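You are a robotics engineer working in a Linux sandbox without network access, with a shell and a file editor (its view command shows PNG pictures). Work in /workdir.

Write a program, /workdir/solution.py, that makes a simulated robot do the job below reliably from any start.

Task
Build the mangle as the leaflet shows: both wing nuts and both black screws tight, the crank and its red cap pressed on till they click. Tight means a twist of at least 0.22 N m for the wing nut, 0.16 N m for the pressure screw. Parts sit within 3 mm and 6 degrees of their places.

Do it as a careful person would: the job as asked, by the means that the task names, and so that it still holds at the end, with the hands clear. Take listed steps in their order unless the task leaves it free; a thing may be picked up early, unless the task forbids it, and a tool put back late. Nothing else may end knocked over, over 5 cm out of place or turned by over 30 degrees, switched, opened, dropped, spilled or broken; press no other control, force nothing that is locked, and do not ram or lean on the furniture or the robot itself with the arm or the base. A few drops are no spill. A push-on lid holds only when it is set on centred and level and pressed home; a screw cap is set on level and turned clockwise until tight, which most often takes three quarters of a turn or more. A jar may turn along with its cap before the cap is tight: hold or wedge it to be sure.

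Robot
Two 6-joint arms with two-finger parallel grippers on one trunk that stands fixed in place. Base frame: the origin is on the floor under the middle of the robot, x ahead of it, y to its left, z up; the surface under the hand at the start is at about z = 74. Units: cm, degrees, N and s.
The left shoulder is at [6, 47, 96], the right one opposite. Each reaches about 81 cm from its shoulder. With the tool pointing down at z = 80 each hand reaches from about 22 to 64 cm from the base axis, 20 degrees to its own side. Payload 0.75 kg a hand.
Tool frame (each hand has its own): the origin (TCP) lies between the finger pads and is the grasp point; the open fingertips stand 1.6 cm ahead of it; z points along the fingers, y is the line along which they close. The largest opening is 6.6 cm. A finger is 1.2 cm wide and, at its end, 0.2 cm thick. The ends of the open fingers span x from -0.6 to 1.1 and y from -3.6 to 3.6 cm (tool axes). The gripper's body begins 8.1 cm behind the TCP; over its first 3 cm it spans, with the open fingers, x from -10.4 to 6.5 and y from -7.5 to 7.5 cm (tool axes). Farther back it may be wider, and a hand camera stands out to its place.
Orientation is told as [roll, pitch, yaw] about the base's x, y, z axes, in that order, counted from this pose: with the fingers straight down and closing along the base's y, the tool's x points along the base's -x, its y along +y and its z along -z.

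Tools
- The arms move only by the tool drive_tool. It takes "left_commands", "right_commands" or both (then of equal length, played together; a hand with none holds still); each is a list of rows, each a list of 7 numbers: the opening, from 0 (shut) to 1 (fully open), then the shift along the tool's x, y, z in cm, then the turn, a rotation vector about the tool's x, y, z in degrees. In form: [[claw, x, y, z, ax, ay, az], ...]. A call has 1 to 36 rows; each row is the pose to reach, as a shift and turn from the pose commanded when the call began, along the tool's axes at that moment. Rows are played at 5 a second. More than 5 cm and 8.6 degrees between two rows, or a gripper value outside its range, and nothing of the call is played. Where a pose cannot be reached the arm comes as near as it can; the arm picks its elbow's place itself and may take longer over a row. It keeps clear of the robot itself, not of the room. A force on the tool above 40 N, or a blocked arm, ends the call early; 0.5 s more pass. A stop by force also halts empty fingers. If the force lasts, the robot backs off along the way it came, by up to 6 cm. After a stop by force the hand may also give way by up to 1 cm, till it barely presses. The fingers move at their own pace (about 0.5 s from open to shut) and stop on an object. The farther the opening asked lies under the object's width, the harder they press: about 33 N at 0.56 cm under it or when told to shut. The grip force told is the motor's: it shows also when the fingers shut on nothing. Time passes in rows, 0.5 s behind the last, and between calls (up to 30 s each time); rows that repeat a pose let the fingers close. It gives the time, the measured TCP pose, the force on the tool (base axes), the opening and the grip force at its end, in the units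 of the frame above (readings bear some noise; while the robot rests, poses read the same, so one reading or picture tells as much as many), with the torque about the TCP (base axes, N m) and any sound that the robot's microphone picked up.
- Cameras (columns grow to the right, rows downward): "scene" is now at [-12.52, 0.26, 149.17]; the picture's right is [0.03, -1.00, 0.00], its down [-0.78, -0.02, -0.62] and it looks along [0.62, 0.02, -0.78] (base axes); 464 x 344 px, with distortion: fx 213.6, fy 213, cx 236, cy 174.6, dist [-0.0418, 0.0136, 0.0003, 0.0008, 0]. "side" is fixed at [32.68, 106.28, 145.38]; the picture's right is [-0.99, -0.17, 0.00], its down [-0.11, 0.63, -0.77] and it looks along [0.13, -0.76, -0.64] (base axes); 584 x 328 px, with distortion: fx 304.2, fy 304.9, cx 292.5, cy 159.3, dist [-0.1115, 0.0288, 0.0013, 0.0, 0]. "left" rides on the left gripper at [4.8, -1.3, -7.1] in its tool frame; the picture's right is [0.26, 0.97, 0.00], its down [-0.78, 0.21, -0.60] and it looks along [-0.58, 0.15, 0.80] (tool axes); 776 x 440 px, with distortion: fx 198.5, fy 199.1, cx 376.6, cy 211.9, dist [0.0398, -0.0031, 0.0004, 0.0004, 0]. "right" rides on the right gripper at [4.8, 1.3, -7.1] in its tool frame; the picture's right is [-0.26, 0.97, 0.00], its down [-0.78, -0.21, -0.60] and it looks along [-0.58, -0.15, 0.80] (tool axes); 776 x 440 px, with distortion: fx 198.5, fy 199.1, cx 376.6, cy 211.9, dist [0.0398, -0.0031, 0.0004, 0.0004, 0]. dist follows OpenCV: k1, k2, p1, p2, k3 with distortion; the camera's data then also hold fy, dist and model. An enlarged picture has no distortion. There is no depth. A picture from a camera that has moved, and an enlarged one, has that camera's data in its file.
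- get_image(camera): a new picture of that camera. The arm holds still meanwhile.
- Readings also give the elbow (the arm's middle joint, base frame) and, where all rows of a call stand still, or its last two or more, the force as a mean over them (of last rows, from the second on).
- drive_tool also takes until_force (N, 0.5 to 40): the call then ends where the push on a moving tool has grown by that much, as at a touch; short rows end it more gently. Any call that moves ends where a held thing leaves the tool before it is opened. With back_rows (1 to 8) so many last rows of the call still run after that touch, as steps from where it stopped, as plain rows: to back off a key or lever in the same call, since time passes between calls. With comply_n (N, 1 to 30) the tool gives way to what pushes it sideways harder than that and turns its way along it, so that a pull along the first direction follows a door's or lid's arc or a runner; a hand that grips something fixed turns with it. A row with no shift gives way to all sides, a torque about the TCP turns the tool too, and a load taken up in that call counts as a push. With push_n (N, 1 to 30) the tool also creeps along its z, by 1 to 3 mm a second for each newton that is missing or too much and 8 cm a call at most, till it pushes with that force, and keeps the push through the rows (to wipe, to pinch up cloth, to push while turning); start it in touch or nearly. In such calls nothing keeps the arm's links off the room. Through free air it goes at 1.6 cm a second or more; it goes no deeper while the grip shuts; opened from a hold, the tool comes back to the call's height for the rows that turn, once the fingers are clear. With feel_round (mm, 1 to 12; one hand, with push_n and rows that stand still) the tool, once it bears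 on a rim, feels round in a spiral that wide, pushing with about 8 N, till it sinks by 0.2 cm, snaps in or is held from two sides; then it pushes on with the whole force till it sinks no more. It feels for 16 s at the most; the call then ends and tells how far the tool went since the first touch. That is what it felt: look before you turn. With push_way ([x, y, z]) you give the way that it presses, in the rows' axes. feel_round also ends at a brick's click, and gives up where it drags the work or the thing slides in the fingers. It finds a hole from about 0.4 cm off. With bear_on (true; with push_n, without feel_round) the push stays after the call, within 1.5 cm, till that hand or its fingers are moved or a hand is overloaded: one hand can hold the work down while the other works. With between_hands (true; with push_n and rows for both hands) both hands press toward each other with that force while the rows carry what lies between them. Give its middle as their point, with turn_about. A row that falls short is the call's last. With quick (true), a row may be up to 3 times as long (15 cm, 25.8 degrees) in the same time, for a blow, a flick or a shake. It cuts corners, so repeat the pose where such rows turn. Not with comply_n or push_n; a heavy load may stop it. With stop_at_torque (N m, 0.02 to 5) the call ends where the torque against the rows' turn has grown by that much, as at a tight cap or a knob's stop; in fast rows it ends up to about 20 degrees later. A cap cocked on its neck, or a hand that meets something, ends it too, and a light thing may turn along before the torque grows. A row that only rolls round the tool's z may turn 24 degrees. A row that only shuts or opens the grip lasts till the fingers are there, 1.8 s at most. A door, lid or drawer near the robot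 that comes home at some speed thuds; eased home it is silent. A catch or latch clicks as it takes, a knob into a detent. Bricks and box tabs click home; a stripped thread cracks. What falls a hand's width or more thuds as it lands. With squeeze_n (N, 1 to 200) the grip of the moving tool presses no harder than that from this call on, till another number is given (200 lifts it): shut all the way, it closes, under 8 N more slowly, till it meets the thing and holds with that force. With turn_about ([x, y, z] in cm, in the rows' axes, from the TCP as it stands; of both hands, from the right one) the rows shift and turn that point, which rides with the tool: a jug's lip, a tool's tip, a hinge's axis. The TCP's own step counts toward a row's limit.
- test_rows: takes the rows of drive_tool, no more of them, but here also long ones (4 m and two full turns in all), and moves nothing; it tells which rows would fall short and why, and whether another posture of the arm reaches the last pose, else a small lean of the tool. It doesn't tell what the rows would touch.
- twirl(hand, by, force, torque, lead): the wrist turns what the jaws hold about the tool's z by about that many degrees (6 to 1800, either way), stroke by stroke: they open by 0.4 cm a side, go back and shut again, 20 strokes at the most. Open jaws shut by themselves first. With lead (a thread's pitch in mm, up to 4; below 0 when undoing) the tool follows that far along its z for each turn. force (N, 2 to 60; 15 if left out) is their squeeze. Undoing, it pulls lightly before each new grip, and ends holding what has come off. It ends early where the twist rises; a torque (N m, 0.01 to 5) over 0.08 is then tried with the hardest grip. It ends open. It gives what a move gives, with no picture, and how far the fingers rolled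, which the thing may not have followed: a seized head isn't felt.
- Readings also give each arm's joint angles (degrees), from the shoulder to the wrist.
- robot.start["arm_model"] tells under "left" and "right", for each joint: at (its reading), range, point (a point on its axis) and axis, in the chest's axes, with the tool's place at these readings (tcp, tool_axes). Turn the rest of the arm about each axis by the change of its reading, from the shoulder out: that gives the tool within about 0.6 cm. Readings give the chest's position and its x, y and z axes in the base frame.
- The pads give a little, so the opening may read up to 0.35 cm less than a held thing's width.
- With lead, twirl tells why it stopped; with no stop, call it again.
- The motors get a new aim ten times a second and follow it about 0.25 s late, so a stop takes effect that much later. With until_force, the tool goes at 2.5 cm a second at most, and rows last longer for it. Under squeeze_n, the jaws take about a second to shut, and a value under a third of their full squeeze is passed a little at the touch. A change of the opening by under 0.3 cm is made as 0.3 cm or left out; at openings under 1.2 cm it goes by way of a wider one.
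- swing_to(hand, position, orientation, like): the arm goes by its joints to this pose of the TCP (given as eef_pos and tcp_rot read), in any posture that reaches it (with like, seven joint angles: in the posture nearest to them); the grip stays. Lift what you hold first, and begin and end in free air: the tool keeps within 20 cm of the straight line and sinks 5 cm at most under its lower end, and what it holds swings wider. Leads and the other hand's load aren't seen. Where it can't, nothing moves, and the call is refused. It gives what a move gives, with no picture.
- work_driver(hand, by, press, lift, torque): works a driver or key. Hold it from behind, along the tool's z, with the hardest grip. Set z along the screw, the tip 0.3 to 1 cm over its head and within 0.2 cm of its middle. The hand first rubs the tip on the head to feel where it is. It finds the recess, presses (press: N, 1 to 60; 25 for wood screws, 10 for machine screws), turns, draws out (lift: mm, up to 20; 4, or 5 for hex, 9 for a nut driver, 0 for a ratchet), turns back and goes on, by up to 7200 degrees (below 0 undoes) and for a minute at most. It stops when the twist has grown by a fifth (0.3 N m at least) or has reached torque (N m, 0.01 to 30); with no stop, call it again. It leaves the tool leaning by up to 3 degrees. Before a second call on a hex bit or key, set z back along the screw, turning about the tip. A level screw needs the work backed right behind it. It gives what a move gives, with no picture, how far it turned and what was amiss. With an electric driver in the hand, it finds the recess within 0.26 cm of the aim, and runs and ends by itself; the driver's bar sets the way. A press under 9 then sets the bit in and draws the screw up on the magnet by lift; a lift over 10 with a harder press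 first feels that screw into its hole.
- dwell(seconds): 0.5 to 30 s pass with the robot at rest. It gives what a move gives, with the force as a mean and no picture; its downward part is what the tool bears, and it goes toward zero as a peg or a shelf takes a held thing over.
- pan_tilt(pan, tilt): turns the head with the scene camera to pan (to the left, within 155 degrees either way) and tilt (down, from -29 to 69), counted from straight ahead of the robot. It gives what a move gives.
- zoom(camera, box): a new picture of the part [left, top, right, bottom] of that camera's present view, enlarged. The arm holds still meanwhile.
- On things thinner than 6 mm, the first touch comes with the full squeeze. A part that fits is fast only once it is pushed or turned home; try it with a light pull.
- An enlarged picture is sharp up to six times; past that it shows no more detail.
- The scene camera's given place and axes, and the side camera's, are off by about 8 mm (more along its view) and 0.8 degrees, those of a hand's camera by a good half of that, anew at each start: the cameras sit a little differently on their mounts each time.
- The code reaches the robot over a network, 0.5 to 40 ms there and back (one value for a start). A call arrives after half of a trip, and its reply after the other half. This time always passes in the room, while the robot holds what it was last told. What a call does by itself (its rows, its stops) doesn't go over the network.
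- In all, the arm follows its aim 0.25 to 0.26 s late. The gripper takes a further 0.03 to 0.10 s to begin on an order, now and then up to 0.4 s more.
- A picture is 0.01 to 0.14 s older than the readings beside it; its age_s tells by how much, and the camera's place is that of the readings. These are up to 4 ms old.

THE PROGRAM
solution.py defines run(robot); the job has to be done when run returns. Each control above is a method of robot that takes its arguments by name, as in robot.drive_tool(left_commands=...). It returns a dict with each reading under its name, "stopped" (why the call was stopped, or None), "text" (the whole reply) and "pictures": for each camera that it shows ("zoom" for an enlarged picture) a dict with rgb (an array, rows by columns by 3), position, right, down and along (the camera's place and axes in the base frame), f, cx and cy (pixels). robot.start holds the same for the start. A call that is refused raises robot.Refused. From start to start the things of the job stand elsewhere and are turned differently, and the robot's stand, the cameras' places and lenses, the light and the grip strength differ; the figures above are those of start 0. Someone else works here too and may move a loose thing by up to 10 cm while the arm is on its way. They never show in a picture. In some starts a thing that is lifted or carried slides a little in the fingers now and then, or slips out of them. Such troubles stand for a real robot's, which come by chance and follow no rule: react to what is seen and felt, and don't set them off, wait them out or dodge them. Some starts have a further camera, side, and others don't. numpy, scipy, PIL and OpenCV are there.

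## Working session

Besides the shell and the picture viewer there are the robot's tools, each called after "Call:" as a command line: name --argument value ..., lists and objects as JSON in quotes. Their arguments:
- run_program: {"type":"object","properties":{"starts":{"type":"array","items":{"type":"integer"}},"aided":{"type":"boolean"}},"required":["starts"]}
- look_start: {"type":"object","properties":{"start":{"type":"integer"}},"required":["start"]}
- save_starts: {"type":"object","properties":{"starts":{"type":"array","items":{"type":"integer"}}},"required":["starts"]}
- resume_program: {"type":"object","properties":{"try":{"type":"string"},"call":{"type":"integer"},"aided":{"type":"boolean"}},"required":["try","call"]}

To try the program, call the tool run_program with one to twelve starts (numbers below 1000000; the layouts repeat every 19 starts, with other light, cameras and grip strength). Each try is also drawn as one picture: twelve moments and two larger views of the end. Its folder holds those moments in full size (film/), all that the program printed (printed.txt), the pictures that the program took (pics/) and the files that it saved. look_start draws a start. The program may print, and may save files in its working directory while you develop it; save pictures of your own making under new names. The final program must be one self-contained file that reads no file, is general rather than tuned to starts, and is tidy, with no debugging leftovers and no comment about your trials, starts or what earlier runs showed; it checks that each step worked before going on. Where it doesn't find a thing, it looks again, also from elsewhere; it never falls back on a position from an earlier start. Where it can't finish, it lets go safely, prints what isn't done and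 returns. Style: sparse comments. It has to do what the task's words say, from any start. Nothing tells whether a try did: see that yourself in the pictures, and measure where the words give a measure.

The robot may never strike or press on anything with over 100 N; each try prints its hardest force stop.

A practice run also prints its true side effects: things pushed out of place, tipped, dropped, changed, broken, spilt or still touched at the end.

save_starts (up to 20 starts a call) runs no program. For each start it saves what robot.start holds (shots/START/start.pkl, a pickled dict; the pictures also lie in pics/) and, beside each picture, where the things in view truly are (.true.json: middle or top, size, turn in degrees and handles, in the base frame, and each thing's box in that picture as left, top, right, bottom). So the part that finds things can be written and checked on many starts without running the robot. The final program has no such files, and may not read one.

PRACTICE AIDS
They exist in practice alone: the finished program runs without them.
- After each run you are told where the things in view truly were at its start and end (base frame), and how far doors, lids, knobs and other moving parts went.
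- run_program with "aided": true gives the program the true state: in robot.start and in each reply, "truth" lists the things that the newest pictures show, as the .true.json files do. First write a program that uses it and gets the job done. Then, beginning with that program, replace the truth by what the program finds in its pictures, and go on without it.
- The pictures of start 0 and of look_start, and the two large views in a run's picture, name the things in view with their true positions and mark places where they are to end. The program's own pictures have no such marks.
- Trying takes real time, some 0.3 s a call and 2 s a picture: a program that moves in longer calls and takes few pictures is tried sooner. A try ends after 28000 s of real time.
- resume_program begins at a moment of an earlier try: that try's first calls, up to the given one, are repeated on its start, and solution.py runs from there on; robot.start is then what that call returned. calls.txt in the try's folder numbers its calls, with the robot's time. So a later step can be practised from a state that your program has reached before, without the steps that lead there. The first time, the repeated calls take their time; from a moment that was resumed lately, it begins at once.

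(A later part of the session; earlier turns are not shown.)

```bash
cd /workdir/dev; cat hands.py
```

```text
from arm import *

# ---------------------------------------------------------------- finding, taking and setting down

ROUND = [(0, 0, yaw) for yaw in range(0, 360, 20)]
ACROSS_X, ACROSS_Y = [(0, 0, 90), (0, 0, -90)], [(0, 0, 0), (0, 0, 180)]

# squeeze, height of the fingertips, and the places and bearings of the grasps
HOLDS = {
    'pan': (40, 0.6, [(0, y, yaw) for yaw in (0, 180) for y in (-4.85, 4.85)]),
    'brass bearing': (20, 0.9, ACROSS_X),
    'red bearing': (20, 1.1, ACROSS_X),
    'drive roller': (40, -1.0, ACROSS_Y),
    'blue roller': (40, -1.0, ACROSS_Y),
    'spring': (15, 1.3, ROUND),
    'button': (20, 0.55, ROUND),
    'top bar': (40, 0.3, ACROSS_Y),
    'wing nut': (25, 0.3, ACROSS_Y),
    'screw': (25, KNOB_Z + 0.05, [(0, 0, yaw) for yaw in range(0, 360, 60)]),
    'block': (40, 1.4, ACROSS_Y),
    'board': (40, 0.15, [(0, 1.1, 0), (0, 1.1, 180)]),
    'crank': (40, 0.35, [(0, 0, 180)]),
    'cap': (40, 0.25, ROUND),
}
FLANGES = [(k * 0.985, 0, yaw) for k in (1, -1) for yaw in (0, 180)]
MORE_HOLDS = {
    'pan': [(x, k * 4.85, yaw) for x in (-4, 4) for k in (1, -1) for yaw in (0, 180)]
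    + [(k * 8.35, 0, yaw) for k in (1, -1) for yaw in (90, -90)],
    'brass bearing': FLANGES, 'red bearing': FLANGES, 'wing nut': [(0, 0, yaw) for yaw in (25, -25, 155, -155, 90, -90)],
    'crank': [(0, 0, 0)], 'board': [(x, 1.1, yaw) for x in (-2.5, 2.5) for yaw in (0, 180)],
}
LEANS = (0, 12, 24, 35, 45, -12, -24, -35, -45)
FITTING_LEANS = {'pan': (15,), 'drive roller': (15,), 'blue roller': (15,), 'crank': (-20, -30), 'cap': (-20, -30)}
PADS = shift(PAD_X, 0, TIP - 0.6)
OVERTURNED = shift(0, 0, 0.97) @ turn(0, 180, 0)
IN_SLOTS = ('brass bearing', 'red bearing', 'spring', 'button')


def span(name, G):
    """How wide a thing is between the pads."""
    return {'pan': 0.3, 'top bar': 2.6, 'screw': 3.15, 'crank': 2.3}.get(name) or np.ptp(KINDS[name].shape.vertices @ G[:3, 1])


def widths(name, T, P, turns):
    """How wide a thing at T is between the pads of a tool at P, with the tool turned about the vertical."""
    if name == 'pan':
        return np.full(len(turns), span(name, inv(T) @ P))
    solids = (apply(T, solid)[:, :2] - (P @ PADS)[:2, 3] for solid in KINDS[name].shape.solids)
    rims = (p[ConvexHull(p).vertices] @ (1, 1j) for p in solids)
    points = np.concatenate([np.linspace(p, np.roll(p, 1), 25).ravel() for p in rims])
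    across = np.outer(np.exp(-1j * np.radians(yaw_of(P[:, 1:]) + np.array(turns))), points)
    return np.array([np.ptp(np.r_[0, p.real[np.abs(p.imag) < 0.65]]) for p in across])


def steady(name, T, G):
    """Whether a thing meets the pads squarely; else it turns as they close."""
    found = widths(name, T, T @ G, (0, -8, 8))
    return found[0] < found.min() + 0.03


def grasp(x, y, tip, yaw, lean=0.0, pad=PAD_X):
    """The tool's pose, in a thing's frame, with the fingertips at a height."""
    return upright(x, y, tip + 0.6, yaw, lean) @ shift(-pad, 0, 0.6 - TIP)


END_GRASPS = [OVERTURNED @ grasp(k * 10.5, 0.1, 0.33, 90 - 90 * j, -45 * j * k) for j in (1, -1) for k in (1, -1)]


def grasps(name):
    """The grasps for fitting a thing."""
    _, tip, places = HOLDS[name]
    leans = (0, 12, 24) if name in IN_SLOTS else FITTING_LEANS.get(name, (0,))
    found = [grasp(x, y, tip + 0.004 * abs(lean) * (tip < 1.5 and KINDS[name].size < 6), yaw, lean,
                   0.0 if name in ('wing nut', 'screw') else PAD_X) for lean in leans for x, y, yaw in places]
    return [turn(roll, 0, 0) @ G for roll in (0, 12, -12, 24, -24, 34, -34) for G in found] if 'roller' in name else found


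def shifting_grasps(name, T, lean):
    """The grasps on a thing, however it lies, that lean so far from the vertical."""
    _, tip, places = HOLDS[name]
    found = []
    for x, y, yaw in places + MORE_HOLDS.get(name, []):
        P = upright(x, y, tip + 0.6, yaw)
        up = (T @ P)[2]
        if abs(up[1]) < 0.45:
            P = P @ turn(0, math.degrees(math.atan2(-up[0], -up[2])) - lean, 0)
            found.append(pose(T[2, :3] * (0.004 * abs(lean) + max(TABLE + 0.85 - up[3], 0))) @ P @ shift(-PAD_X, 0, 0.6 - TIP))
    return found


def rough_grasps(name, T, lean):
    """Grasps on a small thing from all sides, and from those at which it is narrowest."""
    if KINDS[name].size > 6:
        return []
    x, y, z = apply(T, (4.76, 0, 4.6) if name == 'crank' else (0, 0, HOLDS[name][1] + 0.6))
    yaws = yaw_of(T[:, 2:]) + np.arange(0, 360, 5)
    found = widths(name, T, grasp(x, y, z, 0), yaws)
    narrowest = (found == ndimage.minimum_filter1d(found, 7, mode='wrap')) & (np.ptp(found) > 0.1)
    yaws = yaws[(narrowest | (np.arange(len(yaws)) % 3 == 0)) & (found < OPEN - 1)]
    found = [inv(T) @ grasp(x, y, max(z - 0.6, TABLE + 0.25) + 0.004 * abs(lean), yaw, lean) for yaw in yaws]
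    return [G for G in found if span(name, G) < OPEN - 1 and all(
        finger.distance(apply(inv(P), KINDS[name].cloud)).min() > 0.15 for finger, P in fingers(G, span(name, G) + 0.9))]


def standing(kind, rest, G):
    """The turn about its own axis with which a thing in a grasp can be set down in a pose of rest, or None."""
    spins = range(0, 360, kind.period) if kind.period else (0, 90 - yaw_of(G[:, 1:]), 270 - yaw_of(G[:, 1:]))
    ups = ((S, kind.rests[rest][2] @ S @ G) for S in (turn(0, 0, spin) for spin in spins))
    return next((S for S, up in ups if abs(up[1]) < 0.15 and up[2] < -0.6), None)


def turning_grasps(name, T, rests):
    """The grasps with which a thing can be turned far, from how it lies into one of some poses of rest."""
    return [G for make in (shifting_grasps, rough_grasps) for lean in (45, -45) if rests for G in make(name, T, lean)
            if any(standing(KINDS[name], rest, G) is not None for rest in rests) and steady(name, T, G)]


def undoing(T, P):
    """The poses of a tool at P that backs a screw at T out of the first turn of its thread."""
    return [T @ shift(0, 0, 0.003 * a) @ turn(0, 0, a) @ inv(T) @ P for a in range(8, 97, 8)]


def swivel_arc(place, G):
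    """The tool's poses as a board that is held by one end comes down from standing on the other, and swivels in the pads."""
    k, pivot = np.sign(G[0, 3]), shift(PAD_X, 0, TIP - 0.3)
    foot, way = shift(-k * 11.8, 0, 0), -k * np.sign(G[1, 1])
    return [place @ foot @ turn(0, -k * (80 - 77 * s), 0) @ inv(foot) @ G @ pivot @ turn(0, 90 * way * s, 0) @ inv(pivot)
            for s in np.linspace(0, 1, 13)]


def backed(T, distance):
    return T @ shift(0, 0, -distance)


class Hands:
    def __init__(self, robot):
        self.robot, self.world = robot, World()
        self.left, self.right = (Arm(robot, side, self.world) for side in ('left', 'right'))
        self.busy, self.scene_tint = None, None
        self.unrest, self.dice = 0.0, np.random.default_rng(0)

    def use(self, arm):
        """Gives one arm the room above the table."""
        if self.busy not in (None, arm):
            self.stand_aside(self.busy)
        self.busy = arm

    def stand_aside(self, arm, far=False):
        k = 1 if arm is self.left else -1
        arm.travel(upright(15, k * 78, 108, k * 70) if far else upright(35, k * 43, 104))
        self.busy = None

    def overview(self):
        """The whole table as the scene camera sees it, with both arms out of its way."""
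        for arm in sorted((self.left, self.right), key=lambda a: a is not self.busy):
            self.stand_aside(arm, far=True)
        self.robot.pan_tilt(pan=14, tilt=52)
        whole = View(self.robot.get_image(camera='scene')['pictures']['scene'])
        tiles = []
        for near, far in ((21, 50), (45, 78)):
            for y in range(-38, 90, 30):
                uv = whole.project(apply(inv(whole.told), box(near, far, y - 18, y + 18, TABLE, TABLE + 2)))
                window = np.r_[np.maximum(uv.min(0), 0), np.minimum(uv.max(0), (whole.w, whole.h))]
                if (window[2:] - window[:2]).min() > 25:
                    tiles.append(View(self.robot.zoom(camera='scene', box=[int(v) for v in window])['pictures']['zoom']))
        if self.scene_tint is None:
            self.scene_tint = table_tint(whole, whole.told)
        view = View(stitch(whole, tiles), self.scene_tint)
        return Sight(view, self.world.head, whole.told, inv(whole.told) @ view.told)

    def survey(self):
        world, whole = self.world, self.overview()
        world.outline_table(whole)
        world.take_stock(whole, LARGE)
        if not world.all('frame'):
            raise Trouble('the frame is not to be seen')
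        world.calibrate()
        world.outline_leaflet(whole)
        world.take_stock(whole, SMALL)
        world.calibrate()
        self.log('survey', whole, world.things)  #DBG
        middle = apply(world.frame.T, (0, 0, 6))
        small = np.mean([t.T[:3, 3] for t in world.things if t.kind.size < 6] or [middle], axis=0)
        for arm, aims in ((self.right, (0.6 * middle + 0.4 * small, small, 0.3 * middle + 0.7 * small)),
                          (self.left, (middle + (0, 12, 0), middle, middle))):
            best = 0.0
            for aim, roll, lean in zip(aims, (0, 70, -70), (35, 15, 45)):
                self.face(arm, aim, 30, lean, roll)
                sight = arm.look()
                fit = find_mount(sight.view, inv(arm.told_mount), arm.opening)
                if fit.score > best:
                    best, arm.mount = fit.score, inv(fit.T)
                if arm.tint is None:
                    arm.tint = table_tint(sight.view, sight.camera)
                sight.view.balance(arm.tint)
                sight.lens, sight.screens = arm.mount, fingers(inv(arm.mount), arm.opening)
                self.register(sight, world.things)
                world.take_stock(sight, middle=aim, half=22)
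                self.log(f'calibrate {arm.side} mount {fit.score:.2f} {np.round(arm.errors, 1)}', sight, world.things)  #DBG
        world.outline_table(whole)
        world.outline_leaflet(whole)

    def face(self, arm, point, distance, lean=30, roll=0, bearing=None):
        """Points the hand's camera at a place, from as near to the asked side as the arm can."""
        self.use(arm)
        if bearing is None:
            bearing = math.degrees(math.atan2(*(point - arm.chain.base)[1::-1]))
        cloud = self.world.cloud(arm=arm)
        for more, farther in ((m, f) for f in (0, 6, 12, 20) for m in (0, 10, 20, 30)):
            T = upright(*point, bearing, min(lean + more, 60)) @ turn(0, 0, roll) @ shift(-2.5, 0, 7 - distance - farther)
            if arm.solve(T, slack=2) is not None and arm.room(T, cloud, OPEN, arm.load()).min() > 3:
                return arm.travel(T, OPEN)
        raise Trouble('no place to look from')

    def register(self, sight, things):
        """Fits the things on the table that are well in view, the largest first, and learns from them."""
        for thing in sorted((t for t in things if t.mark and t.name != 'rack'), key=lambda t: -len(t.kind.cloud)):
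            X = inv(sight.camera) @ thing.T
            if X[2, 3] < 3 or sight.view.f[0] * thing.kind.size / np.linalg.norm(X[:3, 3]) < 11:
                continue
            prior = self.world.leeway(sight, X, 0.25, 1.5)
            radius = 3 * math.sqrt(np.linalg.inv(prior).diagonal()[:3].max())
            if radius > 0.5 * thing.kind.size + 0.6:
                continue
            fit = self.world.track(sight, thing, prior, radius)
            if fit.score > 0.33 and fit.count > 60:
                self.world.note(sight, thing, fit)
                if radius > 1.5:
                    self.world.calibrate()
        self.world.calibrate()

    def sight_of(self, arm, thing, margin):
        return arm.look(apply(thing.T, thing.shape.middle), 0.5 * np.linalg.norm(thing.kind.high - thing.kind.low) + margin)

    def spot(self, arm, thing, reach=1.6, turned=None):
        """Finds a thing on the table exactly, from where the hand is. False if it is not near its place."""
        kind = thing.kind
        sight = self.sight_of(arm, thing, reach + 1)
        step = 12 if kind.size < 6 else 4
        count = round((turned or step) / step)
        yaws, rest = step * np.arange(-count, count + 1), pose(thing.T[2, 3] * EZ, thing.T[:3, :3])
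        own = [t for t in self.world.things if t is thing or t.within(thing) and thing.name != 'frame']
        score, fit = self.world.find(sight, kind, apply(thing.T, thing.shape.middle), reach, own, yaws, rest)
        if score < 0.3:
            self.log(f'spot weak {score:.2f}')  #DBG
            fit = self.world.polish(sight, kind, thing.T, self.world.screens(sight, own))
        self.log(f'spot {thing.name} {score:.2f} edges {fit.score:.2f}', sight, [thing], fit)  #DBG
        expected = gap(sight.camera @ fit.T, thing.T)[0] < 0.6
        if score < 0.45 and (fit.score < (0.27 if expected else 0.4) or fit.count < 60):
            return False
        self.adopt(sight, thing, fit)
        return True

    def locate(self, arm, guesses=()):
        """Finds the frame exactly from where the hand is, at its known place or near one of some guesses."""
        world, frame, sight = self.world, self.world.frame, arm.look()
        tries = []
        for mark in [frame.mark] + [Mark(F) for F in guesses]:
            frame.mark = mark
            X = inv(sight.camera) @ frame.T
            prior = world.leeway(sight, X, 0.5, 2.0) if guesses else 2 * world.leeway(sight, X, 0.12, 0.4)
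            tries.append((world.track(sight, frame, prior, 0.8 if guesses else 0.4), mark))
        fit, frame.mark = max(tries, key=lambda t: t[0].score)
        before = arm.T  #DBG
        if fit.score > 0.37 and fit.count > 300 or fit.score > 0.52 and fit.count > 200:
            self.adopt(sight, frame, fit)
        elif guesses or fit.score < 0.22 and fit.count > 150:
            self.log(f'locate failed {fit.score:.2f} n {fit.count}', sight, [frame], fit)  #DBG
            raise Lost(frame)
        else:
            self.recall(arm)
        self.log(f'locate {fit.score:.2f} n {fit.count} fix {untwist(inv(before) @ arm.T)}', sight, [frame], fit)  #DBG
        return sight

    def recall(self, arm):
        """Takes the arm's true pose from its sighting of the frame in the most similar posture."""
        frame = self.world.frame
        known = [(q, X) for rig, q, X, _, _, mark in self.world.sightings if rig is arm and mark is frame.mark]
        q, X = min(known, key=lambda k: np.abs(k[0] - arm.q).max(), default=(arm.q + 99, None))
        if np.abs(q - arm.q).max() < 25:
            arm.fix = frame.T @ inv(arm.forward(q) @ X)

    def inspect(self, arm, thing, guesses=()):
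        """Finds how a thing sits in the frame: near its known place, or near one of some guesses. Gives the score."""
        self.locate(arm)
        known = thing.seat
        sight = self.sight_of(arm, thing, 1.0 + max([gap(known, T)[0] + 1 for T in guesses], default=0))
        tries = []
        for thing.seat in [known, *guesses]:
            A = carry(pose(R=(inv(thing.T) @ self.world.frame.T)[:3, :3]))
< truncated lines 291-425 >
... for lean in LEANS + (56,) * any_way for candidates in [make(thing.name, thing.T, lean)]
                     for arm in (self.left, self.right)
                     for value, G, opening in self.options(arm, thing, candidates)[:5 if upright_now else None]
                     for square in [steady(thing.name, thing.T, G)] if square or upright_now or any_way]
            for rest in sorted(kind.on_table, key=lambda n: -kind.rests[n][2, 2]):
                fair = [(*way, S) for way in every for S in [standing(kind, rest, way[2])] if S is not None]
                plan = fair and self.match_place(thing, fair, *self.free_places(thing, rest, **wishes), usable)
                if plan:
                    return plan
        raise Trouble(f'no way to move the {thing.name}')

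    def match_place(self, thing, ways, places, merits, usable):
        cloud = self.world.cloud(self.world.parts_of(thing))
        values = np.full((len(ways), len(places) + 1), -np.inf)
        for row, (value, arm, G, _, S) in zip(values[:, :-1], ways):
            tools = places @ (S @ G)
            spare = arm.chain.upper + arm.chain.fore - np.linalg.norm(tools[:, :3] @ (0, 0, -arm.chain.hand, 1) - arm.chain.base, axis=1)
            aim = np.einsum('ij,ij->i', tools[:, :2, 0], places[:, :2, 3] - arm.chain.base[:2]) / (81 - spare)
            row[spare > 1.3] = (0.6 * value + merits + 0.4 * np.minimum(spare, 4) - 0.5 * aim)[spare > 1.3]
        for test in (lambda place: usable(place) or self.can_turn(thing, place),
                     lambda place: self.can_shift(thing, [self.fitter(thing)], place)):
            left = values.copy()
            for _ in range(200):
                i, j = np.unravel_index(left.argmax(), left.shape)
                if np.isinf(left[i, j]):
                    break
                _, arm, G, opening, S = ways[i]
                near = np.abs(places[:, :2, 3] - places[j, :2, 3]).max(1) < 2
                same = near & (np.abs(places[:, :3, :3] - places[j, :3, :3]).max((1, 2)) < 0.15)
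                if self.rate(arm, places[j] @ S @ G, cloud, opening, hover=4.0) is None:
                    left[i, :-1][same] = -np.inf
                elif test(places[j]):
                    return arm, G, opening, places[j] @ S
                else:
                    left[:, :-1][:, same if thing.kind.period or abs(places[j, 2, 2]) < 0.99 else near] = -np.inf
        return None

    def can_turn(self, thing, place):
        """Whether a thing that lay at a place could be taken so as to be set down more upright."""
        least = max(place[2, 2] + 0.1, 0.99 if place[2, 2] > -0.15 else -0.1)
        rests = [n for n in thing.kind.on_table if thing.kind.rests[n][2, 2] > least]
        candidates = END_GRASPS if thing.name == 'board' and rests else turning_grasps(thing.name, place, rests)
        return any(value > -2 for arm in (self.left, self.right) for value, _, _ in self.options(arm, thing, candidates, place))

    def can_shift(self, thing, arms=None, place=None):
        T = thing.T if place is None else place
        return any(self.options(arm, thing, shifting_grasps(thing.name, T, lean), T, True)
                   for lean in LEANS for arm in arms or (self.left, self.right))

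    def landing(self, arm, thing, place, cloud, opening):
        """The tool's pose for setting a thing down; one that has turned far in the pads rights itself on the table."""
        poses = (place @ blend(inv(thing.seat), thing.grasp, share) for share in (0, 0.5, 1))
        return next((T for T in poses if self.rate(arm, T, cloud, opening, hover=4.0, slack=0.5) is not None), None)

    def set_down(self, arm, thing, place, opening):
        """Sets a held thing on the table."""
        cloud = self.world.cloud(self.world.parts_of(thing))
        for look in (True, False):
            T = self.landing(arm, thing, place, cloud, opening)
            if T is None:
                return False
            droop = max(np.min(apply(place, thing.shape.vertices)[:, 2]) - np.min(apply(T @ thing.seat, thing.shape.vertices)[:, 2]), 0)
            if look:
                arm.travel(self.above(arm, T, 3.5 + droop))
                self.holds(arm, thing)
        arm.line(raised(T, 0.7 + droop))
        arm.line(raised(T, -0.1), 0.3)
        arm.settle(raised(T, -0.1), 0.2, tries=1)
        seen = arm.T @ inv(T) @ place
        arm.grip(opening)
        thing.lay(levelled(seen, place))
        arm.line(backed(arm.T, 4.0))
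        return True

    def put_back(self, arm, thing):
        """Sets a held thing down to take it anew: a roller where it lay, a screw on its side, others at a free place."""
        cloud = self.world.cloud(self.world.parts_of(thing))
        opening = min(span(thing.name, thing.grasp) + 0.9, OPEN)
        places = [thing.source] if 'roller' in thing.name and thing.source[2, 3] < TABLE + 3 else []
        for rest in thing.kind.on_table:
            found, merits = self.free_places(thing, rest)
            places += list(found[np.argsort(-merits)[:600]])
        tries = (place for place in places if self.landing(arm, thing, place, cloud, opening) is not None)
        if not any(self.set_down(arm, thing, place, opening) for place in islice(tries, 3)):
            raise Trouble(f'no place to set down the {thing.name}')

    def holds(self, arm, thing, sight=None):
        """Checks that a thing is still in the hand, and finds how it sits there."""
        if arm.opening < max(thing.width - 0.55, 0.08):
            raise Lost
        sight, seat = sight or self.sight_of(arm, thing, 1.0), thing.seat
        A, along = carry(inv(seat)), 0.005 if thing.kind.size > 5 else 0.04
        loose, tight = (np.linalg.inv(A @ np.diag(s) ** 2 @ A.T) for s in ([0.25, 0.04, 0.2, 1.0, 4.0, 1.0],
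                                                                         [along, 0.03, 0.04, 0.4, 0.6, 0.4]))
        fit, slid = self.world.track(sight, thing, tight, 0.1), [self.world.track(sight, thing, loose, 0.35)]
        for tilt in (-45, -30, -15, 15, 30, 45) if max(fit.score, slid[0].score) < 0.33 else ():
            thing.seat = PADS @ turn(0, tilt, 0) @ inv(PADS) @ seat
            slid.append(self.world.track(sight, thing, loose, 0.5))
        slid, thing.seat = max(slid, key=lambda f: f.score * (f.count > 0.5 * fit.count)), seat
        self.log(f'holds {thing.name} {fit.score:.2f} {untwist(sight.lens @ fit.T @ inv(thing.seat))} {slid.score:.2f} {untwist(sight.lens @ slid.T @ inv(thing.seat))}', sight, [thing], slid if slid.score > fit.score + 0.06 else fit)  #DBG
        if slid.score > fit.score + (0.06 if thing.kind.size > 5 else 0.025):
            fit = slid
        if fit.score > 0.25:
            thing.seat = sight.lens @ fit.T

    def back_off(self):
        """Draws the working hand back after a stop."""
        arm = self.busy or self.left
        self.log('back off')  #DBG
        with suppress(Bump, Lost, Trouble):
            if not arm.load() and arm.opening < 4:
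                arm.grip(arm.opening + 1.0)
            straight = not arm.load() and arm.solve(backed(arm.T, 3), slack=0.4) is not None
            arm.line(backed(arm.T, 3) if straight else self.above(arm, arm.T, 3))

    def persist(self, thing, action, what):
        """Repeats an action till it works, with ever more varied plans, and looks for the thing whenever it is lost."""
        for attempt in range(8):
            self.unrest = 0.4 * max(attempt - 1, 0)
            try:
                if action():
                    self.unrest = 0.0
                    return
            except (Bump, Barred) as error:
                self.log(f'note {error!r}')  #DBG
                self.back_off()
            except Lost as lost:
                self.regain(lost.args[0] if lost.args else thing)
        raise Trouble(f'could not {what} the {thing.name}')

    def plan_overturn(self, board):
        """The arm, the grasp, the place and the way down to it for turning a board back on its underside, or None."""
        cloud = self.world.cloud([board])
        ways = [(arm, G) for arm in (self.left, self.right) for _, G, _ in self.options(arm, board, END_GRASPS)]
        places, merits = self.free_places(board, 0)
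        for n, (arm, G) in product(np.argsort(-merits)[:400], ways):
            arc = swivel_arc(places[n], G)
            if all(self.rate(arm, P, cloud, 5.0, hover=3.0) is not None for P in arc[::-3]):
                return arm, G, places[n], arc
        return None

    def overturn(self, board, arm, G, place, arc):
        if self.take(arm, board, G, 5.4):
            arm.travel(self.above(arm, arc[0], 3.0))
            self.holds(arm, board)
            arm.line(arc[0], 0.7)
            arm.grip(0, 8)
            for P in [arc[:4], arc[4:8], arc[8:]]:  #DBG
                arm.trace(P, False)  #DBG
                self.log(f'arc {(arm.T - P[-1])[:3, 3]} f {arm.force} o {arm.opening}', arm.look(), [board])  #DBG
            arm.grip(5.0)
            board.lay(place)
            arm.line(backed(arm.T, 3.0))
            if not self.examine(arm, board):
                raise Lost
        return board.T[2, 2] > 0

    def side_up(self, arm, board):
        """The two sides of a board look alike, but for the bevel that shows at the corners of its tongue."""
        T, scores = board.T, np.zeros(2)
        for k in (1, -1):
            corner = apply(T, (k * 8.5, 3.0, 0.5))
            for bearing in (math.degrees(math.atan2(*(T[:2, :2] @ (-k, -0.6))[::-1])), None):
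                with suppress(Trouble):
                    self.face(arm, corner, 12, 35, bearing=bearing)
                    sight = arm.look(corner, 3.5)
                    others = self.world.screens(sight, [board])
                    fits = [self.world.polish(sight, board.kind, P, others, 0.4) for P in (T, T @ OVERTURNED)]
                    scores += [fit.score for fit in fits]
                    self.log(f'side {T[2, 2]:.0f} {bearing} {[(round(f.score, 2), f.count) for f in fits]}', sight, [board], fits[0])  #DBG
                    break
        if scores[1] > scores[0]:
            board.lay(T @ OVERTURNED)

    def shift_thing(self, thing, usable, **wishes):
        """Moves a thing to another place on the table; where it may not have come to lie as planned, looks at it."""
        def action():
            if isinstance(thing.host, Arm):
                self.put_back(thing.host, thing)
            plan = thing.name == 'board' and thing.T[2, 2] < -0.9 and self.plan_overturn(thing)
            if plan:
                self.log(f'overturn {plan[0].side} {plan[2][:3, 3]}')  #DBG
                return self.overturn(thing, *plan)
            arm, G, opening, place = self.plan_shift(thing, usable, **wishes)
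            self.log(f'shift {thing.name} by {arm.side} to {np.round(place[:2, 3])} {yaw_of(place):.0f} lean {angle((thing.T @ G)[:3, 2], -EZ):.0f} tilt {angle(thing.T[:3, 2], EZ):.0f} to {angle(place[:3, 2], EZ):.0f} span {widths(thing.name, thing.T, thing.T @ G, [0])[0]:.1f} {span(thing.name, G):.1f}')  #DBG
            sure = min(thing.T[2, 2], place[2, 2]) > 0.99 and steady(thing.name, thing.T, G)
            done = self.take(arm, thing, G, opening) and self.set_down(arm, thing, place, opening)
            if not sure and thing.mark and thing.kind.size < 6 and not self.examine(arm, thing):
                raise Lost
            return done
        self.persist(thing, action, 'move')

    def bring(self, thing, wanted):
        """Shifts a thing till its fitter can take it with one of the wanted grasps; gives those it can."""
        for _ in range(8):
            found = self.options(self.fitter(thing), thing, wanted)
            if found:
                return found
            self.shift_thing(thing, lambda place: self.options(self.fitter(thing), thing, wanted, place, True))
        raise Trouble(f'the {thing.name} could not be brought within reach')

    def examine(self, arm, thing):
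        """Finds how a thing lies near its known place, from above and from the side that the frame leaves free."""
        world, middle, sights = self.world, apply(thing.T, thing.shape.middle), []
        toward = world.frame.T[:3, 3] - middle
        free = math.degrees(math.atan2(*toward[1::-1])) if 1 < np.linalg.norm(toward[:2]) < 25 else None
        for views in ([(0, 0, None)], [(40, 0, free), (40, 90, None)]):
            for view in views:
                with suppress(Trouble):
                    self.face(arm, middle, 13 + thing.kind.size, *view)
                    sights.append(arm.look(middle, thing.kind.size + 4.5))
                    break
        score = world.search(sights, thing, middle, 2.5)
        for sight in sights:  #DBG
            self.log(f'search {thing.name} {score:.2f} {thing.T[:3, 3]} {thing.T[2, :3]} {world.values}', sight, [thing])  #DBG
        if score > 0.33 and thing.name == 'board':
            self.side_up(arm, thing)
        if score > 0.33 and thing.name != 'frame' and world.touches(thing, thing.T):
            world.find_perch(sights[0], thing)
            self.log(f'search perch {thing.T[:3, 3]} {thing.T[2, :3]}', sights[0], [thing])  #DBG
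        return score > 0.33

    def recover(self, thing):
        """Looks for a thing that has left the hand or its place: nearby, then all over the table."""
        world, arm = self.world, self.busy or self.left
        where = arm.trail if thing.carried_by(arm) else thing.T
        thing.lay(flat(*where[:2, 3], thing.kind.rests[0][2, 3], yaw_of(thing.T)))
        last = thing.T[:3, 3]
        self.log(f'recover {thing.name} near {last}')  #DBG
        if arm.opening < OPEN - 0.5:
            arm.grip(min(arm.opening + 1.0, OPEN))
        for look, roll in enumerate((0, 90, 0, -90, 45)):
            if look == 2 and world.search([self.overview()], thing, np.array([48.0, 22.0]), (26, 72)) < 0.3:
                continue
            place = thing.T[:3, 3] if look == 2 else last
            arm = min((self.left, self.right), key=lambda a: np.linalg.norm(place - a.chain.base) - 15 * (a is arm))
            self.face(arm, place, 16 + thing.kind.size + 2 * look, 15, roll)
            score = world.search([arm.look(place, 12 + thing.kind.size)], thing, place, 14)
            self.log(f'search {thing.name} {score:.2f} {thing.T[:3, 3]} {thing.T[2, :3]}')  #DBG
            if score > 0.27 and self.examine(arm, thing):
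                return True
        return False

    def regain(self, thing):
        arm, frame = self.busy or self.left, self.world.frame
        if thing.host is arm and thing.source[2, 3] > TABLE + 8 and gap(arm.trail @ thing.seat, thing.source)[0] < 12:
            thing.attach(frame, inv(frame.T) @ thing.source)
        if isinstance(thing.host, Thing) and thing.within(frame):
            self.back_off()
            if self.inspect(arm, thing) > 0.3:
                return
        if not self.recover(thing):
            raise Trouble(f'lost the {thing.name}')
```

```bash
cd /workdir/dev; sed -n 288,428p hands.py
```

```text
        tries = []
        for thing.seat in [known, *guesses]:
            A = carry(pose(R=(inv(thing.T) @ self.world.frame.T)[:3, :3]))
            play = np.array([0.15, 0.15, 0.3, 2.0, 2.0, 1.5]) * (1 if thing.seat is known else 3)
            tries.append(self.world.track(sight, thing, np.linalg.inv(A @ np.diag(play) ** 2 @ A.T), 3 * play[0]))
        fit = max(tries, key=lambda f: f.score * min(f.count / 60, 1) + 0.08 * (f is tries[0]))
        seat, thing.seat = inv(thing.host.T) @ sight.camera @ fit.T, known
        self.log(f'inspect {thing.name} {fit.score:.2f} n {fit.count} off {(seat - thing.seat)[:3, 3]} {rotvec(seat @ inv(thing.seat))} of {np.array([f.score for f in tries])}', sight, [thing], fit)  #DBG
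        if fit.score > 0.3:
            thing.seat = seat
        return fit.score

    def adopt(self, sight, thing, fit):
        """Takes a fit as a thing's place on the table, and as the arm's true pose hereabouts."""
        seen = sight.camera @ fit.T
        if not thing.kind.period:
            spin = turn(0, 0, yaw_of(inv(seen) @ thing.T))
            fit.T, seen = fit.T @ spin, seen @ spin
        d, w = gap(thing.T, levelled(seen, thing.T))
        if thing.mark is None or d > 0.35 or w * thing.kind.size > 15 or not self.world.sighted(thing.mark):
            thing.lay(levelled(seen, thing.T))
        self.world.note(sight, thing, fit)
        self.world.calibrate(1)
        sight.rig.fix = thing.T @ inv(sight.camera @ fit.T) @ sight.rig.fix

    def rate(self, arm, T, cloud, opening, load=(), hover=6.0, slack=1.0):
        """How good a pose is to go down to: None if it is out of reach or too close to other things."""
        if arm.spare(T) < slack:
            return None
        qs = [arm.solve(P, slack=slack) for P in (T, backed(T, hover))]
        if any(q is None or abs(q[4]) < 12 or abs(q[3]) > 125 for q in qs):
            return None
        room = np.min([arm.room(backed(T, d), cloud, opening, load) for d in (0, hover / 2, hover)], axis=0)
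        if room[0] < 0.5 or room[1] < 0.2:
            return None
        return (min(room[0], 2.5) + 2 * min(room[1], 1.0) + 0.5 * min(arm.spare(T), 4) - angle(T[:3, 2], -EZ) / 15
                - (abs(qs[0][5]) / 110) ** 2 + self.unrest * self.dice.normal())

    def options(self, arm, thing, candidates, place=None, first=False):
        """The grasps that can be made on a thing, the best first, each with the opening to come with."""
        cloud = self.world.cloud(self.world.parts_of(thing) if thing.name != 'block' else [thing])
        found = []
        for G in candidates:
            for extra in (1.8, 0.9):
                opening = min(span(thing.name, G) + extra, OPEN)
                value = self.rate(arm, (thing.T if place is None else place) @ G, cloud, opening)
                if value is not None:
                    found.append((value + extra, G, opening))
            if found and first:
                break
        return sorted(found, key=lambda f: -f[0])

    def take(self, arm, thing, G, opening):
        """Grips a thing and lifts it a little. False if it has to be planned anew."""
        self.use(arm)
        planned = thing.T @ G
        views = [backed(planned, h) @ shift(x, 0, 0) for h, x in ((11, 6), (8, 7), (10, 0), (8, 0)) if thing.kind.size > 5]
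        cloud, wide = self.world.cloud(), max(opening, 4.6)
        arm.travel(next((P for P in views if arm.solve(P) is not None and arm.room(P, cloud, wide).min() > 1.5),
                        backed(planned, 6)), wide)
        if not (self.inspect(arm, thing) > 0.3 if thing.within(self.world.frame) else self.spot(arm, thing)):
            raise Lost
        T = thing.T @ G
        if gap(T, planned)[0] > 1.5 or self.rate(arm, T, self.world.cloud([thing]), opening, slack=0.4) is None:
            return False
        arm.claw = opening / OPEN
        clear = min(TIP - apply(inv(G), thing.shape.vertices)[:, 2].min(), 2.0) + 0.5
        if views:
            arm.line(backed(T, 6))
        arm.line(backed(T, clear))
        arm.settle(backed(T, clear), 0.15, tries=2)
        arm.line(backed(T, 0.3), 0.6)
        arm.settle(T, 0.08, tries=3)
        arm.claw = 0.0
        arm.relax(0.6, squeeze_n=HOLDS[thing.name][0])
        self.log(f'take {thing.name} {arm.side} miss {np.round(untwist(inv(T) @ arm.T), 2)} opening {arm.opening} settle {arm.misses}')  #DBG
        if not max(widths(thing.name, thing.T, T, range(-30, 31, 10)).min() - 0.45, 0.08) < arm.opening < span(thing.name, G) + 0.45:
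            arm.grip(opening)
            arm.line(backed(T, 6))
            return False
        seat = inv(G)
        seat[[0, 2], 3] += (inv(arm.T) @ T)[[0, 2], 3]
        thing.source, thing.grasp, thing.width = thing.T, G, arm.opening
        thing.attach(arm, seat)
        if thing.name == 'screw' and thing.source[2, 3] > TABLE + 8:
            arm.trace(undoing(thing.T, arm.T), False)
        arm.line(self.above(arm, arm.T, 4.0))
        return True

    def above(self, arm, T, height):
        """A pose straight above another, or drawn in toward the shoulder where the reach ends."""
        inward = unit((arm.chain.base - T[:3, 3]) * (1, 1, 0))
        poses = (pose(inward * d + height * EZ) @ T for d in np.arange(0, 6, 0.5))
        return next((P for P in poses if arm.solve(P, slack=0.4, fixed=True) is not None), T)

    def free_map(self, points):
        """A function that gives the distance of places on the table from some points and from the edge."""
        low, size = np.array([10, -70]), np.array([320, 720])
        taken = np.ones(size, bool)
        cells = np.round((points[:, :2] - low) * 4).astype(int)
        taken[tuple(cells[((cells >= 0) & (cells < size)).all(1)].T)] = False
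        grid = np.moveaxis(np.mgrid[:size[0], :size[1]], 0, 2).reshape(-1, 2) / 4 + low
        free = np.minimum(ndimage.distance_transform_edt(taken) / 4, self.world.inland(grid).reshape(size) + 0.7)
        return lambda p: free[tuple(np.moveaxis(np.clip(np.round((p[..., :2] - low) * 4).astype(int), 0, size - 1), -1, 0))]

    def fitter(self, thing):
        """The arm that puts a thing in."""
        return self.right if thing.name in ('crank', 'cap') else self.left

    def free_places(self, thing, rest, avoid=None, leftward=0.0):
        """Poses on the table where a thing would lie clear of all others, and how handy they are for its fitter."""
        kind, cloud = thing.kind, self.world.cloud(self.world.parts_of(thing))
        free = self.free_map(cloud if avoid is None else np.vstack([cloud, avoid]))
        tall = cloud[cloud[:, 2] > TABLE + 8]
        grid = np.mgrid[22:64:1.5, -36:96:1.5].reshape(2, -1).T
        spare = 60.0 - np.linalg.norm(grid - self.fitter(thing).chain.base[:2], axis=1)
        apart = cKDTree(tall[:, :2]).query(grid)[0]
        merit = (0.6 * np.minimum(spare - 0.3 * kind.size, 3.5) + 0.4 * np.minimum(apart, 11) + leftward * np.minimum(grid[:, 1], 70)
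                 - 0.02 * np.linalg.norm(grid - thing.T[:2, 3], axis=1) - 0.2 * np.maximum(spare - 32, 0))
        poses, merits = [], []
        for yaw in range(0, 360, 30 if kind.size < 6 else 15):
            lying = turn(0, 0, yaw) @ kind.rests[rest]
            outline = apply(lying, kind.cloud)[:, :2]
            outline = outline[np.unique(np.round(outline / 0.8), axis=0, return_index=True)[1]]
            room = free(grid[:, None] + outline).min(1)
            poses.append(np.tile(lying, ((room > 1.8).sum(), 1, 1)))
            poses[-1][:, :2, 3] = grid[room > 1.8]
            merits.append((merit + 0.7 * np.minimum(room, 4))[room > 1.8])
        return np.vstack(poses), np.concatenate(merits)

    def plan_shift(self, thing, usable, **wishes):
        """Chooses an arm, a grasp and a place for a thing, with the thing as near to upright as can be.
        The place is a usable one, or one where it can be turned further, or else one from which its fitter can go on."""
        kind, upright_now = thing.kind, thing.T[2, 2] > 0.99
        for any_way in (False, True):
            makers = [shifting_grasps, rough_grasps] if any_way or not upright_now else [shifting_grasps]
            every = [(value - 2 * (not square) - (make is rough_grasps), arm, G, opening)
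                     for make in makers for lean in LEANS + (56,) * any_way for candidates in [make(thing.name, thing.T, lean)]
                     for arm in (self.left, self.right)
                     for value, G, opening in self.options(arm, thing, candidates)[:5 if upright_now else None]
                     for square in [steady(thing.name, thing.T, G)] if square or upright_now or any_way]
```

```bash
cd /workdir/dev; sed -n 1,330p job.py
```

```text
from walk import *

# ---------------------------------------------------------------- putting a thing in

SIDES = (-1, 1)
PRESS_Z, RED_Z, SPRING_Z, BUTTON_Z, BAR_TOP, COLLAR_X = 10.4, 10.04, 12.24, 14.38, POST_TOP + BAR, 12.23
SCREW_LOOSE, SCREW_TIGHT, PITCH = 16.5, 16.0, 0.125

# stroke, opening between strokes, the twist that is tight, the turns till then, height of the fingertips
WINDINGS = {'wing nut': (180, 4.2, 0.22, 6.1, 0.5), 'screw': (240, 4.4, 0.16, 4.0, KNOB_Z + 0.1)}


@dataclass
class Seat:
    """Where a thing goes in the frame. Along the way out: where it can first catch, where it is clear of all, and
    how far it may fall. Across that way: the play to search in, and the points of the thing that have to be true.
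    Where the thing would hide its seat, that is looked at from aside (toward the camera, back, up, and rolled)."""
    T: np.ndarray
    entry: float
    hover: float
    drop: float = 0.0
    play: tuple = (0.65, 0.65)
    points: tuple = ((0, 0, 0),)
    level: bool = False
    aside: tuple = None
    bite: float = 0.9


PAN_SEAT = Seat(shift(0, 0, FLOOR), 0.6, 3.0)


class Fitter(Walker):
    def loose(self, name):
        """The nearest thing of a kind that is not yet built in."""
        things = [t for t in self.world.all(name) if not t.within(self.world.frame)]
        if not things:
            raise Trouble(f'no {name} to be found')
        return min(things, key=lambda t: np.linalg.norm(t.T[:3, 3] - self.left.chain.base))

    def axes(self, seat):
        """The two directions across a seat's way out, and that way itself, in the base frame."""
        return self.world.frame.T[:3, [1, 2, 0] if seat.level else [0, 1, 2]].T

    def hovering(self, goal, seat):
        (ahead, y, z, roll), R = seat.aside or (0, 0, 0, 0), self.world.frame.T[:3, :3]
        place = goal[:3, 3] + seat.hover * self.axes(seat)[2] + R @ (0, y, z)
        return pose(place, rot(roll * R[:, 0]) @ goal[:3, :3]) @ shift(ahead, 0, 0)

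    def seatings(self, thing, seat):
        """The grasps with which a thing can be put in: value, grasp, the thing's turn on its seat, the height to let go at."""
        arm, frame, out = self.fitter(thing), self.world.frame, self.axes(seat)[2]
        cloud = self.world.cloud([thing])
        found, known = [], {}
        for G in grasps(thing.name):
            period, opening = thing.kind.period, min(span(thing.name, G) + 0.6, OPEN)
            spins = np.arange(0, 360, period) if period else np.array([0, 180]) - yaw_of(G[:, 1:])
            for spin in spins:
                goal = frame.T @ seat.T @ turn(0, 0, spin) @ G
                key = (np.round(goal, 2) + 0.0).tobytes()
                if key not in known:
                    known[key] = None
                    qs = [arm.solve(T, slack=0.5) for T in (goal, self.hovering(goal, seat))]
                    if all(q is not None and abs(q[4]) > 12 for q in qs):
                        rooms = ((h, arm.room(raised(goal, h, out), cloud, opening)) for h in np.arange(0, seat.drop + 0.01, 0.2))
                        known[key] = next(((-0.6 * h + 0.3 * min(r[0], 1.5) - (qs[0][5] / 140) ** 2, h) for h, r in rooms
                                           if r[0] > 0.4 and r[1] > 0.08), None)
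                if known[key]:
                    found.append((known[key][0], G, spin, known[key][1]))
        return found

    def fetch(self, thing, seat, rehearse=False):
        """Takes a thing in a way that suits its seat; gives the seat for this grasp, or None if the grasp failed."""
        arm, seatings = self.fitter(thing), self.seatings(thing, seat)
        if not seatings:
            raise Trouble(f'no way to put in the {thing.name}')
        best = max(s[0] for s in seatings)
        seatings = [s for s in seatings if s[0] > best - 2.0]
        takes = self.bring(thing, list({id(s[1]): s[1] for s in seatings}.values()))
        _, G, opening, spin, height = max(((value + s[0], G, opening, *s[2:]) for value, G, opening in takes
                                           for s in seatings if s[1] is G), key=lambda option: option[0])
        seat = replace(seat, T=seat.T @ turn(0, 0, spin), drop=height)
        self.log(f'fetch {thing.name} lean {angle(G[:3, 2], -EZ):.0f} height {height:.1f}')  #DBG
        if rehearse:
            self.use(arm)
            arm.travel(self.hovering(self.world.frame.T @ seat.T @ G, seat), 4.0)
            self.locate(arm)
        return seat if self.take(arm, thing, G, opening) else None

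    def aim(self, thing, T):
        """The tool's pose that has a held thing at a place in the frame."""
        return self.world.frame.T @ T @ inv(thing.seat)

    def sight_in(self, arm, thing):
        """Finds the frame and the held thing in the hand's pictures."""
        sight = self.recall(arm) if thing.name == 'pan' else self.locate(arm)
        self.holds(arm, thing, sight if thing.kind.size > 5 else None)

    def height(self, arm, goal, out=EZ):
        return (arm.T - goal)[:3, 3] @ out

    def work_in(self, arm, goal, seat):
        """Feeds a thing in by short steps, and rubs it round wherever it is held up. True once it is past its entry."""
        a, b, out = self.axes(seat)
        sizes, aim = [1.0, 1.3], seat.entry - 0.3
        for _ in range(12):
            arm.line(raised(goal, aim, out), 0.25, False)
            height = self.height(arm, goal, out)
            self.log(f'  feed {aim - seat.entry:.2f} {self.axes(seat) @ (arm.T - raised(goal, seat.entry, out))[:3, 3]} {gap(arm.T, goal)[1]:.1f} f {self.axes(seat) @ arm.force}')  #DBG
            if height >= seat.entry - seat.bite and height > aim + (0.17 if arm.force @ out > 4 else 0.33):
                if not sizes:
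                    return False
                size = sizes.pop(0)
                arm.rub(raised(goal, aim, out), size * seat.play[0] * a, size * seat.play[1] * b)
                height = self.height(arm, goal, out)
                self.log(f'  rubbed {self.axes(seat) @ (arm.T - raised(goal, seat.entry, out))[:3, 3]} {gap(arm.T, goal)[1]:.1f} f {self.axes(seat) @ arm.force}')  #DBG
            if height < seat.entry - seat.bite:
                return True
            aim = min(height, seat.entry + 0.1) - 0.4
        return False

    def find_shaft(self, arm):
        """Where the end of the drive roller's shaft is across the frame."""
        frame, roller, end = self.world.frame, self.world.all('drive roller')[0], (15.0, 0, 0)
        sight = arm.look(apply(roller.T, end), 2.0)
        fit = self.world.track(sight, roller, spread(0.1, 0.15, 0.15, 0.02, 0.02, 0.02), 0.25)
        found = apply(inv(frame.T) @ sight.camera @ fit.T, end)
        self.log(f'shaft {fit.score:.2f} n {fit.count} {found}', sight, [roller], fit)  #DBG
        return found[1:] if fit.score > 0.3 else (0, DRIVE_Z)

    def suits(self, arm, thing, seat):
        """Whether a thing can be put in as it now sits in the hand."""
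        if (gap(inv(thing.seat), thing.grasp) < np.array([0.5, 7])).all():
            return True
        goal, out = self.aim(thing, seat.T), self.axes(seat)[2]
        room = arm.room(raised(goal, seat.drop, out), self.world.cloud([thing]), min(arm.opening + 0.6, OPEN))
        return room[0] > 0.3 and room[1] > 0.03 and all(arm.solve(raised(goal, h, out), slack=0.4) is not None for h in (0, seat.hover))

    def thread(self, arm, thing, seat):
        """Brings a held thing to its seat, lines it up and works it in past its entry; gives the tool's goal or None."""
        out = self.axes(seat)[2]
        arm.travel(self.hovering(self.aim(thing, seat.T), seat))
        self.sight_in(arm, thing)
        if seat.level:
            seat.T[1:3, 3] = self.find_shaft(arm)
        for attempt, hop in enumerate((0, 0.2, -0.2, 0.4, -0.4)):
            if not self.suits(arm, thing, seat):
                return None
            if seat.aside and not attempt:
                arm.line(raised(self.aim(thing, seat.T), seat.entry + 2.2, out))
            arm.line(raised(self.aim(thing, seat.T), seat.entry + 0.7, out), 1.0)
            (self.holds if seat.aside else self.sight_in)(arm, thing)
            goal = self.aim(thing, seat.T)
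            goal = raised(goal, hop, np.cross(goal[:3, 1], out))
            arm.settle(raised(goal, seat.entry + 0.3, out), 0.07, apply(thing.seat, seat.points), 4, out)
            self.log(f'  settle {arm.misses}')  #DBG
            self.truth(arm, thing)  #DBG
            if self.work_in(arm, goal, seat):
                self.truth(arm, thing)  #DBG
                return goal
        arm.line(raised(goal, seat.entry + 1.5, out))
        return None

    def lower(self, arm, goal, end, out=EZ):
        """Moves the tool in to a distance from a goal, in stages, as long as nothing holds it up."""
        start = self.height(arm, goal, out)
        for height in np.linspace(start, end, math.ceil(max(start - end, 0) / 1.5) + 1)[1:]:
            arm.line(raised(goal, height, out), 0.4, False)
            self.log(f'  lower {height:.2f} {self.world.frame.T[:3, :3].T @ (arm.T - raised(goal, height, out))[:3, 3]} f {arm.force}')  #DBG
            if self.height(arm, goal, out) > height + 0.6:
                break

    def release(self, arm, thing, T, lift=None):
        """Lets go of a thing that belongs at T in the frame, and draws the hand up or back."""
        arm.relax()
        arm.grip(min(span(thing.name, inv(thing.seat)) + 0.7, OPEN))
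        thing.attach(self.world.frame, T)
        arm.line(backed(arm.T, 4) if lift is None else self.above(arm, arm.T, lift))

    def seated(self, arm, thing, seat, turns=(0,), within=0.65):
        """Checks in pictures that a thing sits at its seat; where it does not, finds how it lies."""
        T, out = thing.seat, EX if seat.level else EZ
        period = thing.kind.period if len(turns) > 1 else 0
        perches = [pose(h * out) @ T for h in np.linspace(0, seat.entry, 2 + int(seat.entry / 1.5))]
        for guesses in ([T @ turn(0, 0, a) for a in turns[1:]], [P @ turn(0, 0, a) for P in perches for a in turns]):
            score = self.inspect(arm, thing, guesses)
            found = thing.seat @ turn(0, 0, yaw_of(inv(thing.seat) @ T) if period or not thing.kind.period else 0)
            off = np.abs(apply(found, thing.shape.vertices) - apply(T, thing.shape.vertices)).max()
            self.truth(arm, thing)  #DBG
            self.stack(arm)  #DBG
            self.log(f'seated {thing.name} {score:.2f} off {off:.2f}')  #DBG
            if score > (0.3 if len(guesses) >= len(turns) else 0.38) and off < within:
                thing.seat = pose(T[:3, 3], thing.seat[:3, :3]) if period else T
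                return True
            if len(guesses) < len(turns):
                thing.seat = T
                if 'roller' in thing.name:
                    self.face(arm, thing.T[:3, 3], 26, 40, bearing=yaw_of(self.world.frame.T) + 90)
        if score > 0.3 or self.recover(thing):
            return False
        print(f'The {thing.name} is hard to see at its seat, and lies nowhere else.')
        thing.attach(self.world.frame, T)
        return True

    def fit(self, name, seat, finish, adjust=None):
        """Takes a thing of a kind, works it into its seat and finishes there; begins anew where a step fails."""
        thing, plan = self.loose(name), None
        arm = self.fitter(thing)

        def action():
            nonlocal plan
            if plan is None or not thing.carried_by(arm):
                plan = self.fetch(thing, seat, seat.aside and name != 'cap')
                if plan is None:
                    return False
                plan = adjust(thing, plan) if adjust else plan
            goal = None
            try:
                goal = self.thread(arm, thing, plan)
            except Barred:
                pass
            except Lost as lost:
                if lost.args or gap(arm.trail @ thing.seat, self.world.frame.T @ plan.T)[0] > plan.entry + 1.5:
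                    raise
                self.release(arm, thing, plan.T)
                return self.seated(arm, thing, plan) and finish == self.let_down
            if goal is None:
                self.put_back(arm, thing)
                return False
            return finish(arm, thing, plan, goal)
        self.persist(thing, action, 'put in')

    def let_down(self, arm, thing, seat, goal):
        self.lower(arm, goal, seat.drop or -0.1)
        if self.height(arm, goal) > seat.drop + 0.8:
            arm.line(raised(goal, seat.hover))
            return False
        self.release(arm, thing, seat.T, max(seat.hover - seat.drop - 2, 3))
        if seat.aside:
            arm.line(self.hovering(goal, replace(seat, hover=seat.hover + 2)))
        return self.seated(arm, thing, seat)

    def press(self, arm, goal, out, most):
        """Pushes toward a goal, harder and harder, till it clicks."""
        with suppress(Bump):
            for force in range(6, most + 1, 3):
                if arm.clicks or self.height(arm, goal, out) < -0.7:
                    break
                arm.push(raised(goal, self.height(arm, goal, out) - 0.1, out), -out, force)
                self.log(f'  push {force} {self.world.frame.T[:3, :3].T @ (arm.T - goal)[:3, 3]} {gap(arm.T, goal)[1]:.1f} f {self.world.frame.T[:3, :3].T @ arm.force}')  #DBG
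        arm.push(arm.T, -out, 0)

    def press_home(self, arm, thing, seat, goal):
        """Presses a thing on the shaft; where the pads would slip first, the fingertips press on its face."""
        out, arm.clicks = self.axes(seat)[2], 0
        face, narrow = (HUB, 1.7) if thing.name == 'crank' else (thing.kind.high[2], 0.0)
        tips = raised(goal, face - apply(inv(thing.seat), FINGERS[0].vertices)[:, 2].min(), out)
        self.lower(arm, goal, 0.3, out)
        self.press(arm, goal, out, 18)
        self.release(arm, thing, seat.T)
        for _ in range(4):
            if not arm.clicks:
                arm.grip(narrow)
                arm.line(raised(tips, 1.2, out))
                arm.settle(raised(tips, 0.8, out), 0.1, tries=3, up=out)
                self.lower(arm, tips, 0.1, out)
                self.press(arm, tips, out, 39)
                arm.line(backed(arm.T, 3))
            if arm.clicks:
                return True
            if not self.seated(arm, thing, seat) and not thing.within(self.world.frame):
                return False
        raise Trouble(f'the {thing.name} does not click')

    def wind(self, thing, pads):
        """Turns a held nut or screw stroke by stroke; gives the turns made, and whether it has come tight."""
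        arm, (stroke, wide, tight, expected, _), idle, turned = self.left, WINDINGS[thing.name], [], 0.0
        start = arm.chain.sign * arm.q[5]

        def done():
            return arm.chain.sign * arm.q[5] - start

        while turned < 360 * (expected + 2):
            if arm.roll(stroke - done(), stop_at_torque=0.45 * tight)['stopped']:
                arm.grip(0, 40)
                for _ in range(12):
                    arm.send([arm.command @ turn(0, 0, 2.5)] * 2)
                    self.log(f'  step {done():.1f} {arm.moment[2] - np.median(idle or [0.08]):.2f} f {arm.force} o {arm.opening}')  #DBG
                    if arm.moment[2] - np.median(idle or [0.08]) > 1.4 * tight:
                        return (turned + done()) / 360, True
                if done() < stroke - 20:
                    continue
            else:
                idle = (idle + [arm.moment[2]])[:5]
            self.log(f'  stroke {turned + done():.0f} m {arm.moment[2]} f {arm.force} o {arm.opening} {arm.T[:3, 3] - pads(turned / 360)}')  #DBG
            back = stroke * round(done() / stroke)
            turned, start = turned + done(), start + done() - back
            if abs(arm.force[2]) > 4:
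                arm.relax()
            arm.grip(wide)
            arm.roll(-back)
            goal = pose(pads(turned / 360), arm.T[:3, :3])
            if arm.miss(goal, [(0, 0, 0)]) > 0.2:
                arm.settle(goal, 0.15, tries=2)
            arm.grip(0, 15)
        return turned / 360, False

    def tighten(self, thing, foot):
        """Winds a nut or a screw down to a place. Unless it comes tight after the due turns, a picture has to show it there."""
        arm, frame, total = self.left, self.world.frame, 0.0
        stroke, wide, _, expected, tip = WINDINGS[thing.name]

        def pads(turns):
            return apply(frame.T, foot + (0, 0, tip + TIP + PITCH * max(expected - total - turns, 0) * (thing.name == 'screw')))

        def action():
            nonlocal total
            if not thing.within(frame) and not thing.carried_by(arm):
                raise Trouble(f'the {thing.name} has come off')
            if not thing.carried_by(arm):
                self.use(arm)
                T = self.rolled(pose(pads(0), DOWN), -stroke / 2)
                T = turn(0, 0, -wrap(yaw_of(T[:, 1:]) - yaw_of(thing.T[:, 1:]), thing.kind.period) * (thing.name != 'screw')) @ T
                arm.travel(backed(pose(pads(0), T[:3, :3]), 5), wide + 0.2)
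                self.locate(arm)
                T = pose(pads(0), T[:3, :3])
                arm.line(backed(T, 1.5))
                arm.settle(T, 0.1, tries=3)
                arm.grip(0, 15)
                arm.line(raised(arm.T, -0.2))
            thing.attach(frame, flat(*foot, yaw_of(inv(frame.T) @ thing.T)))
```

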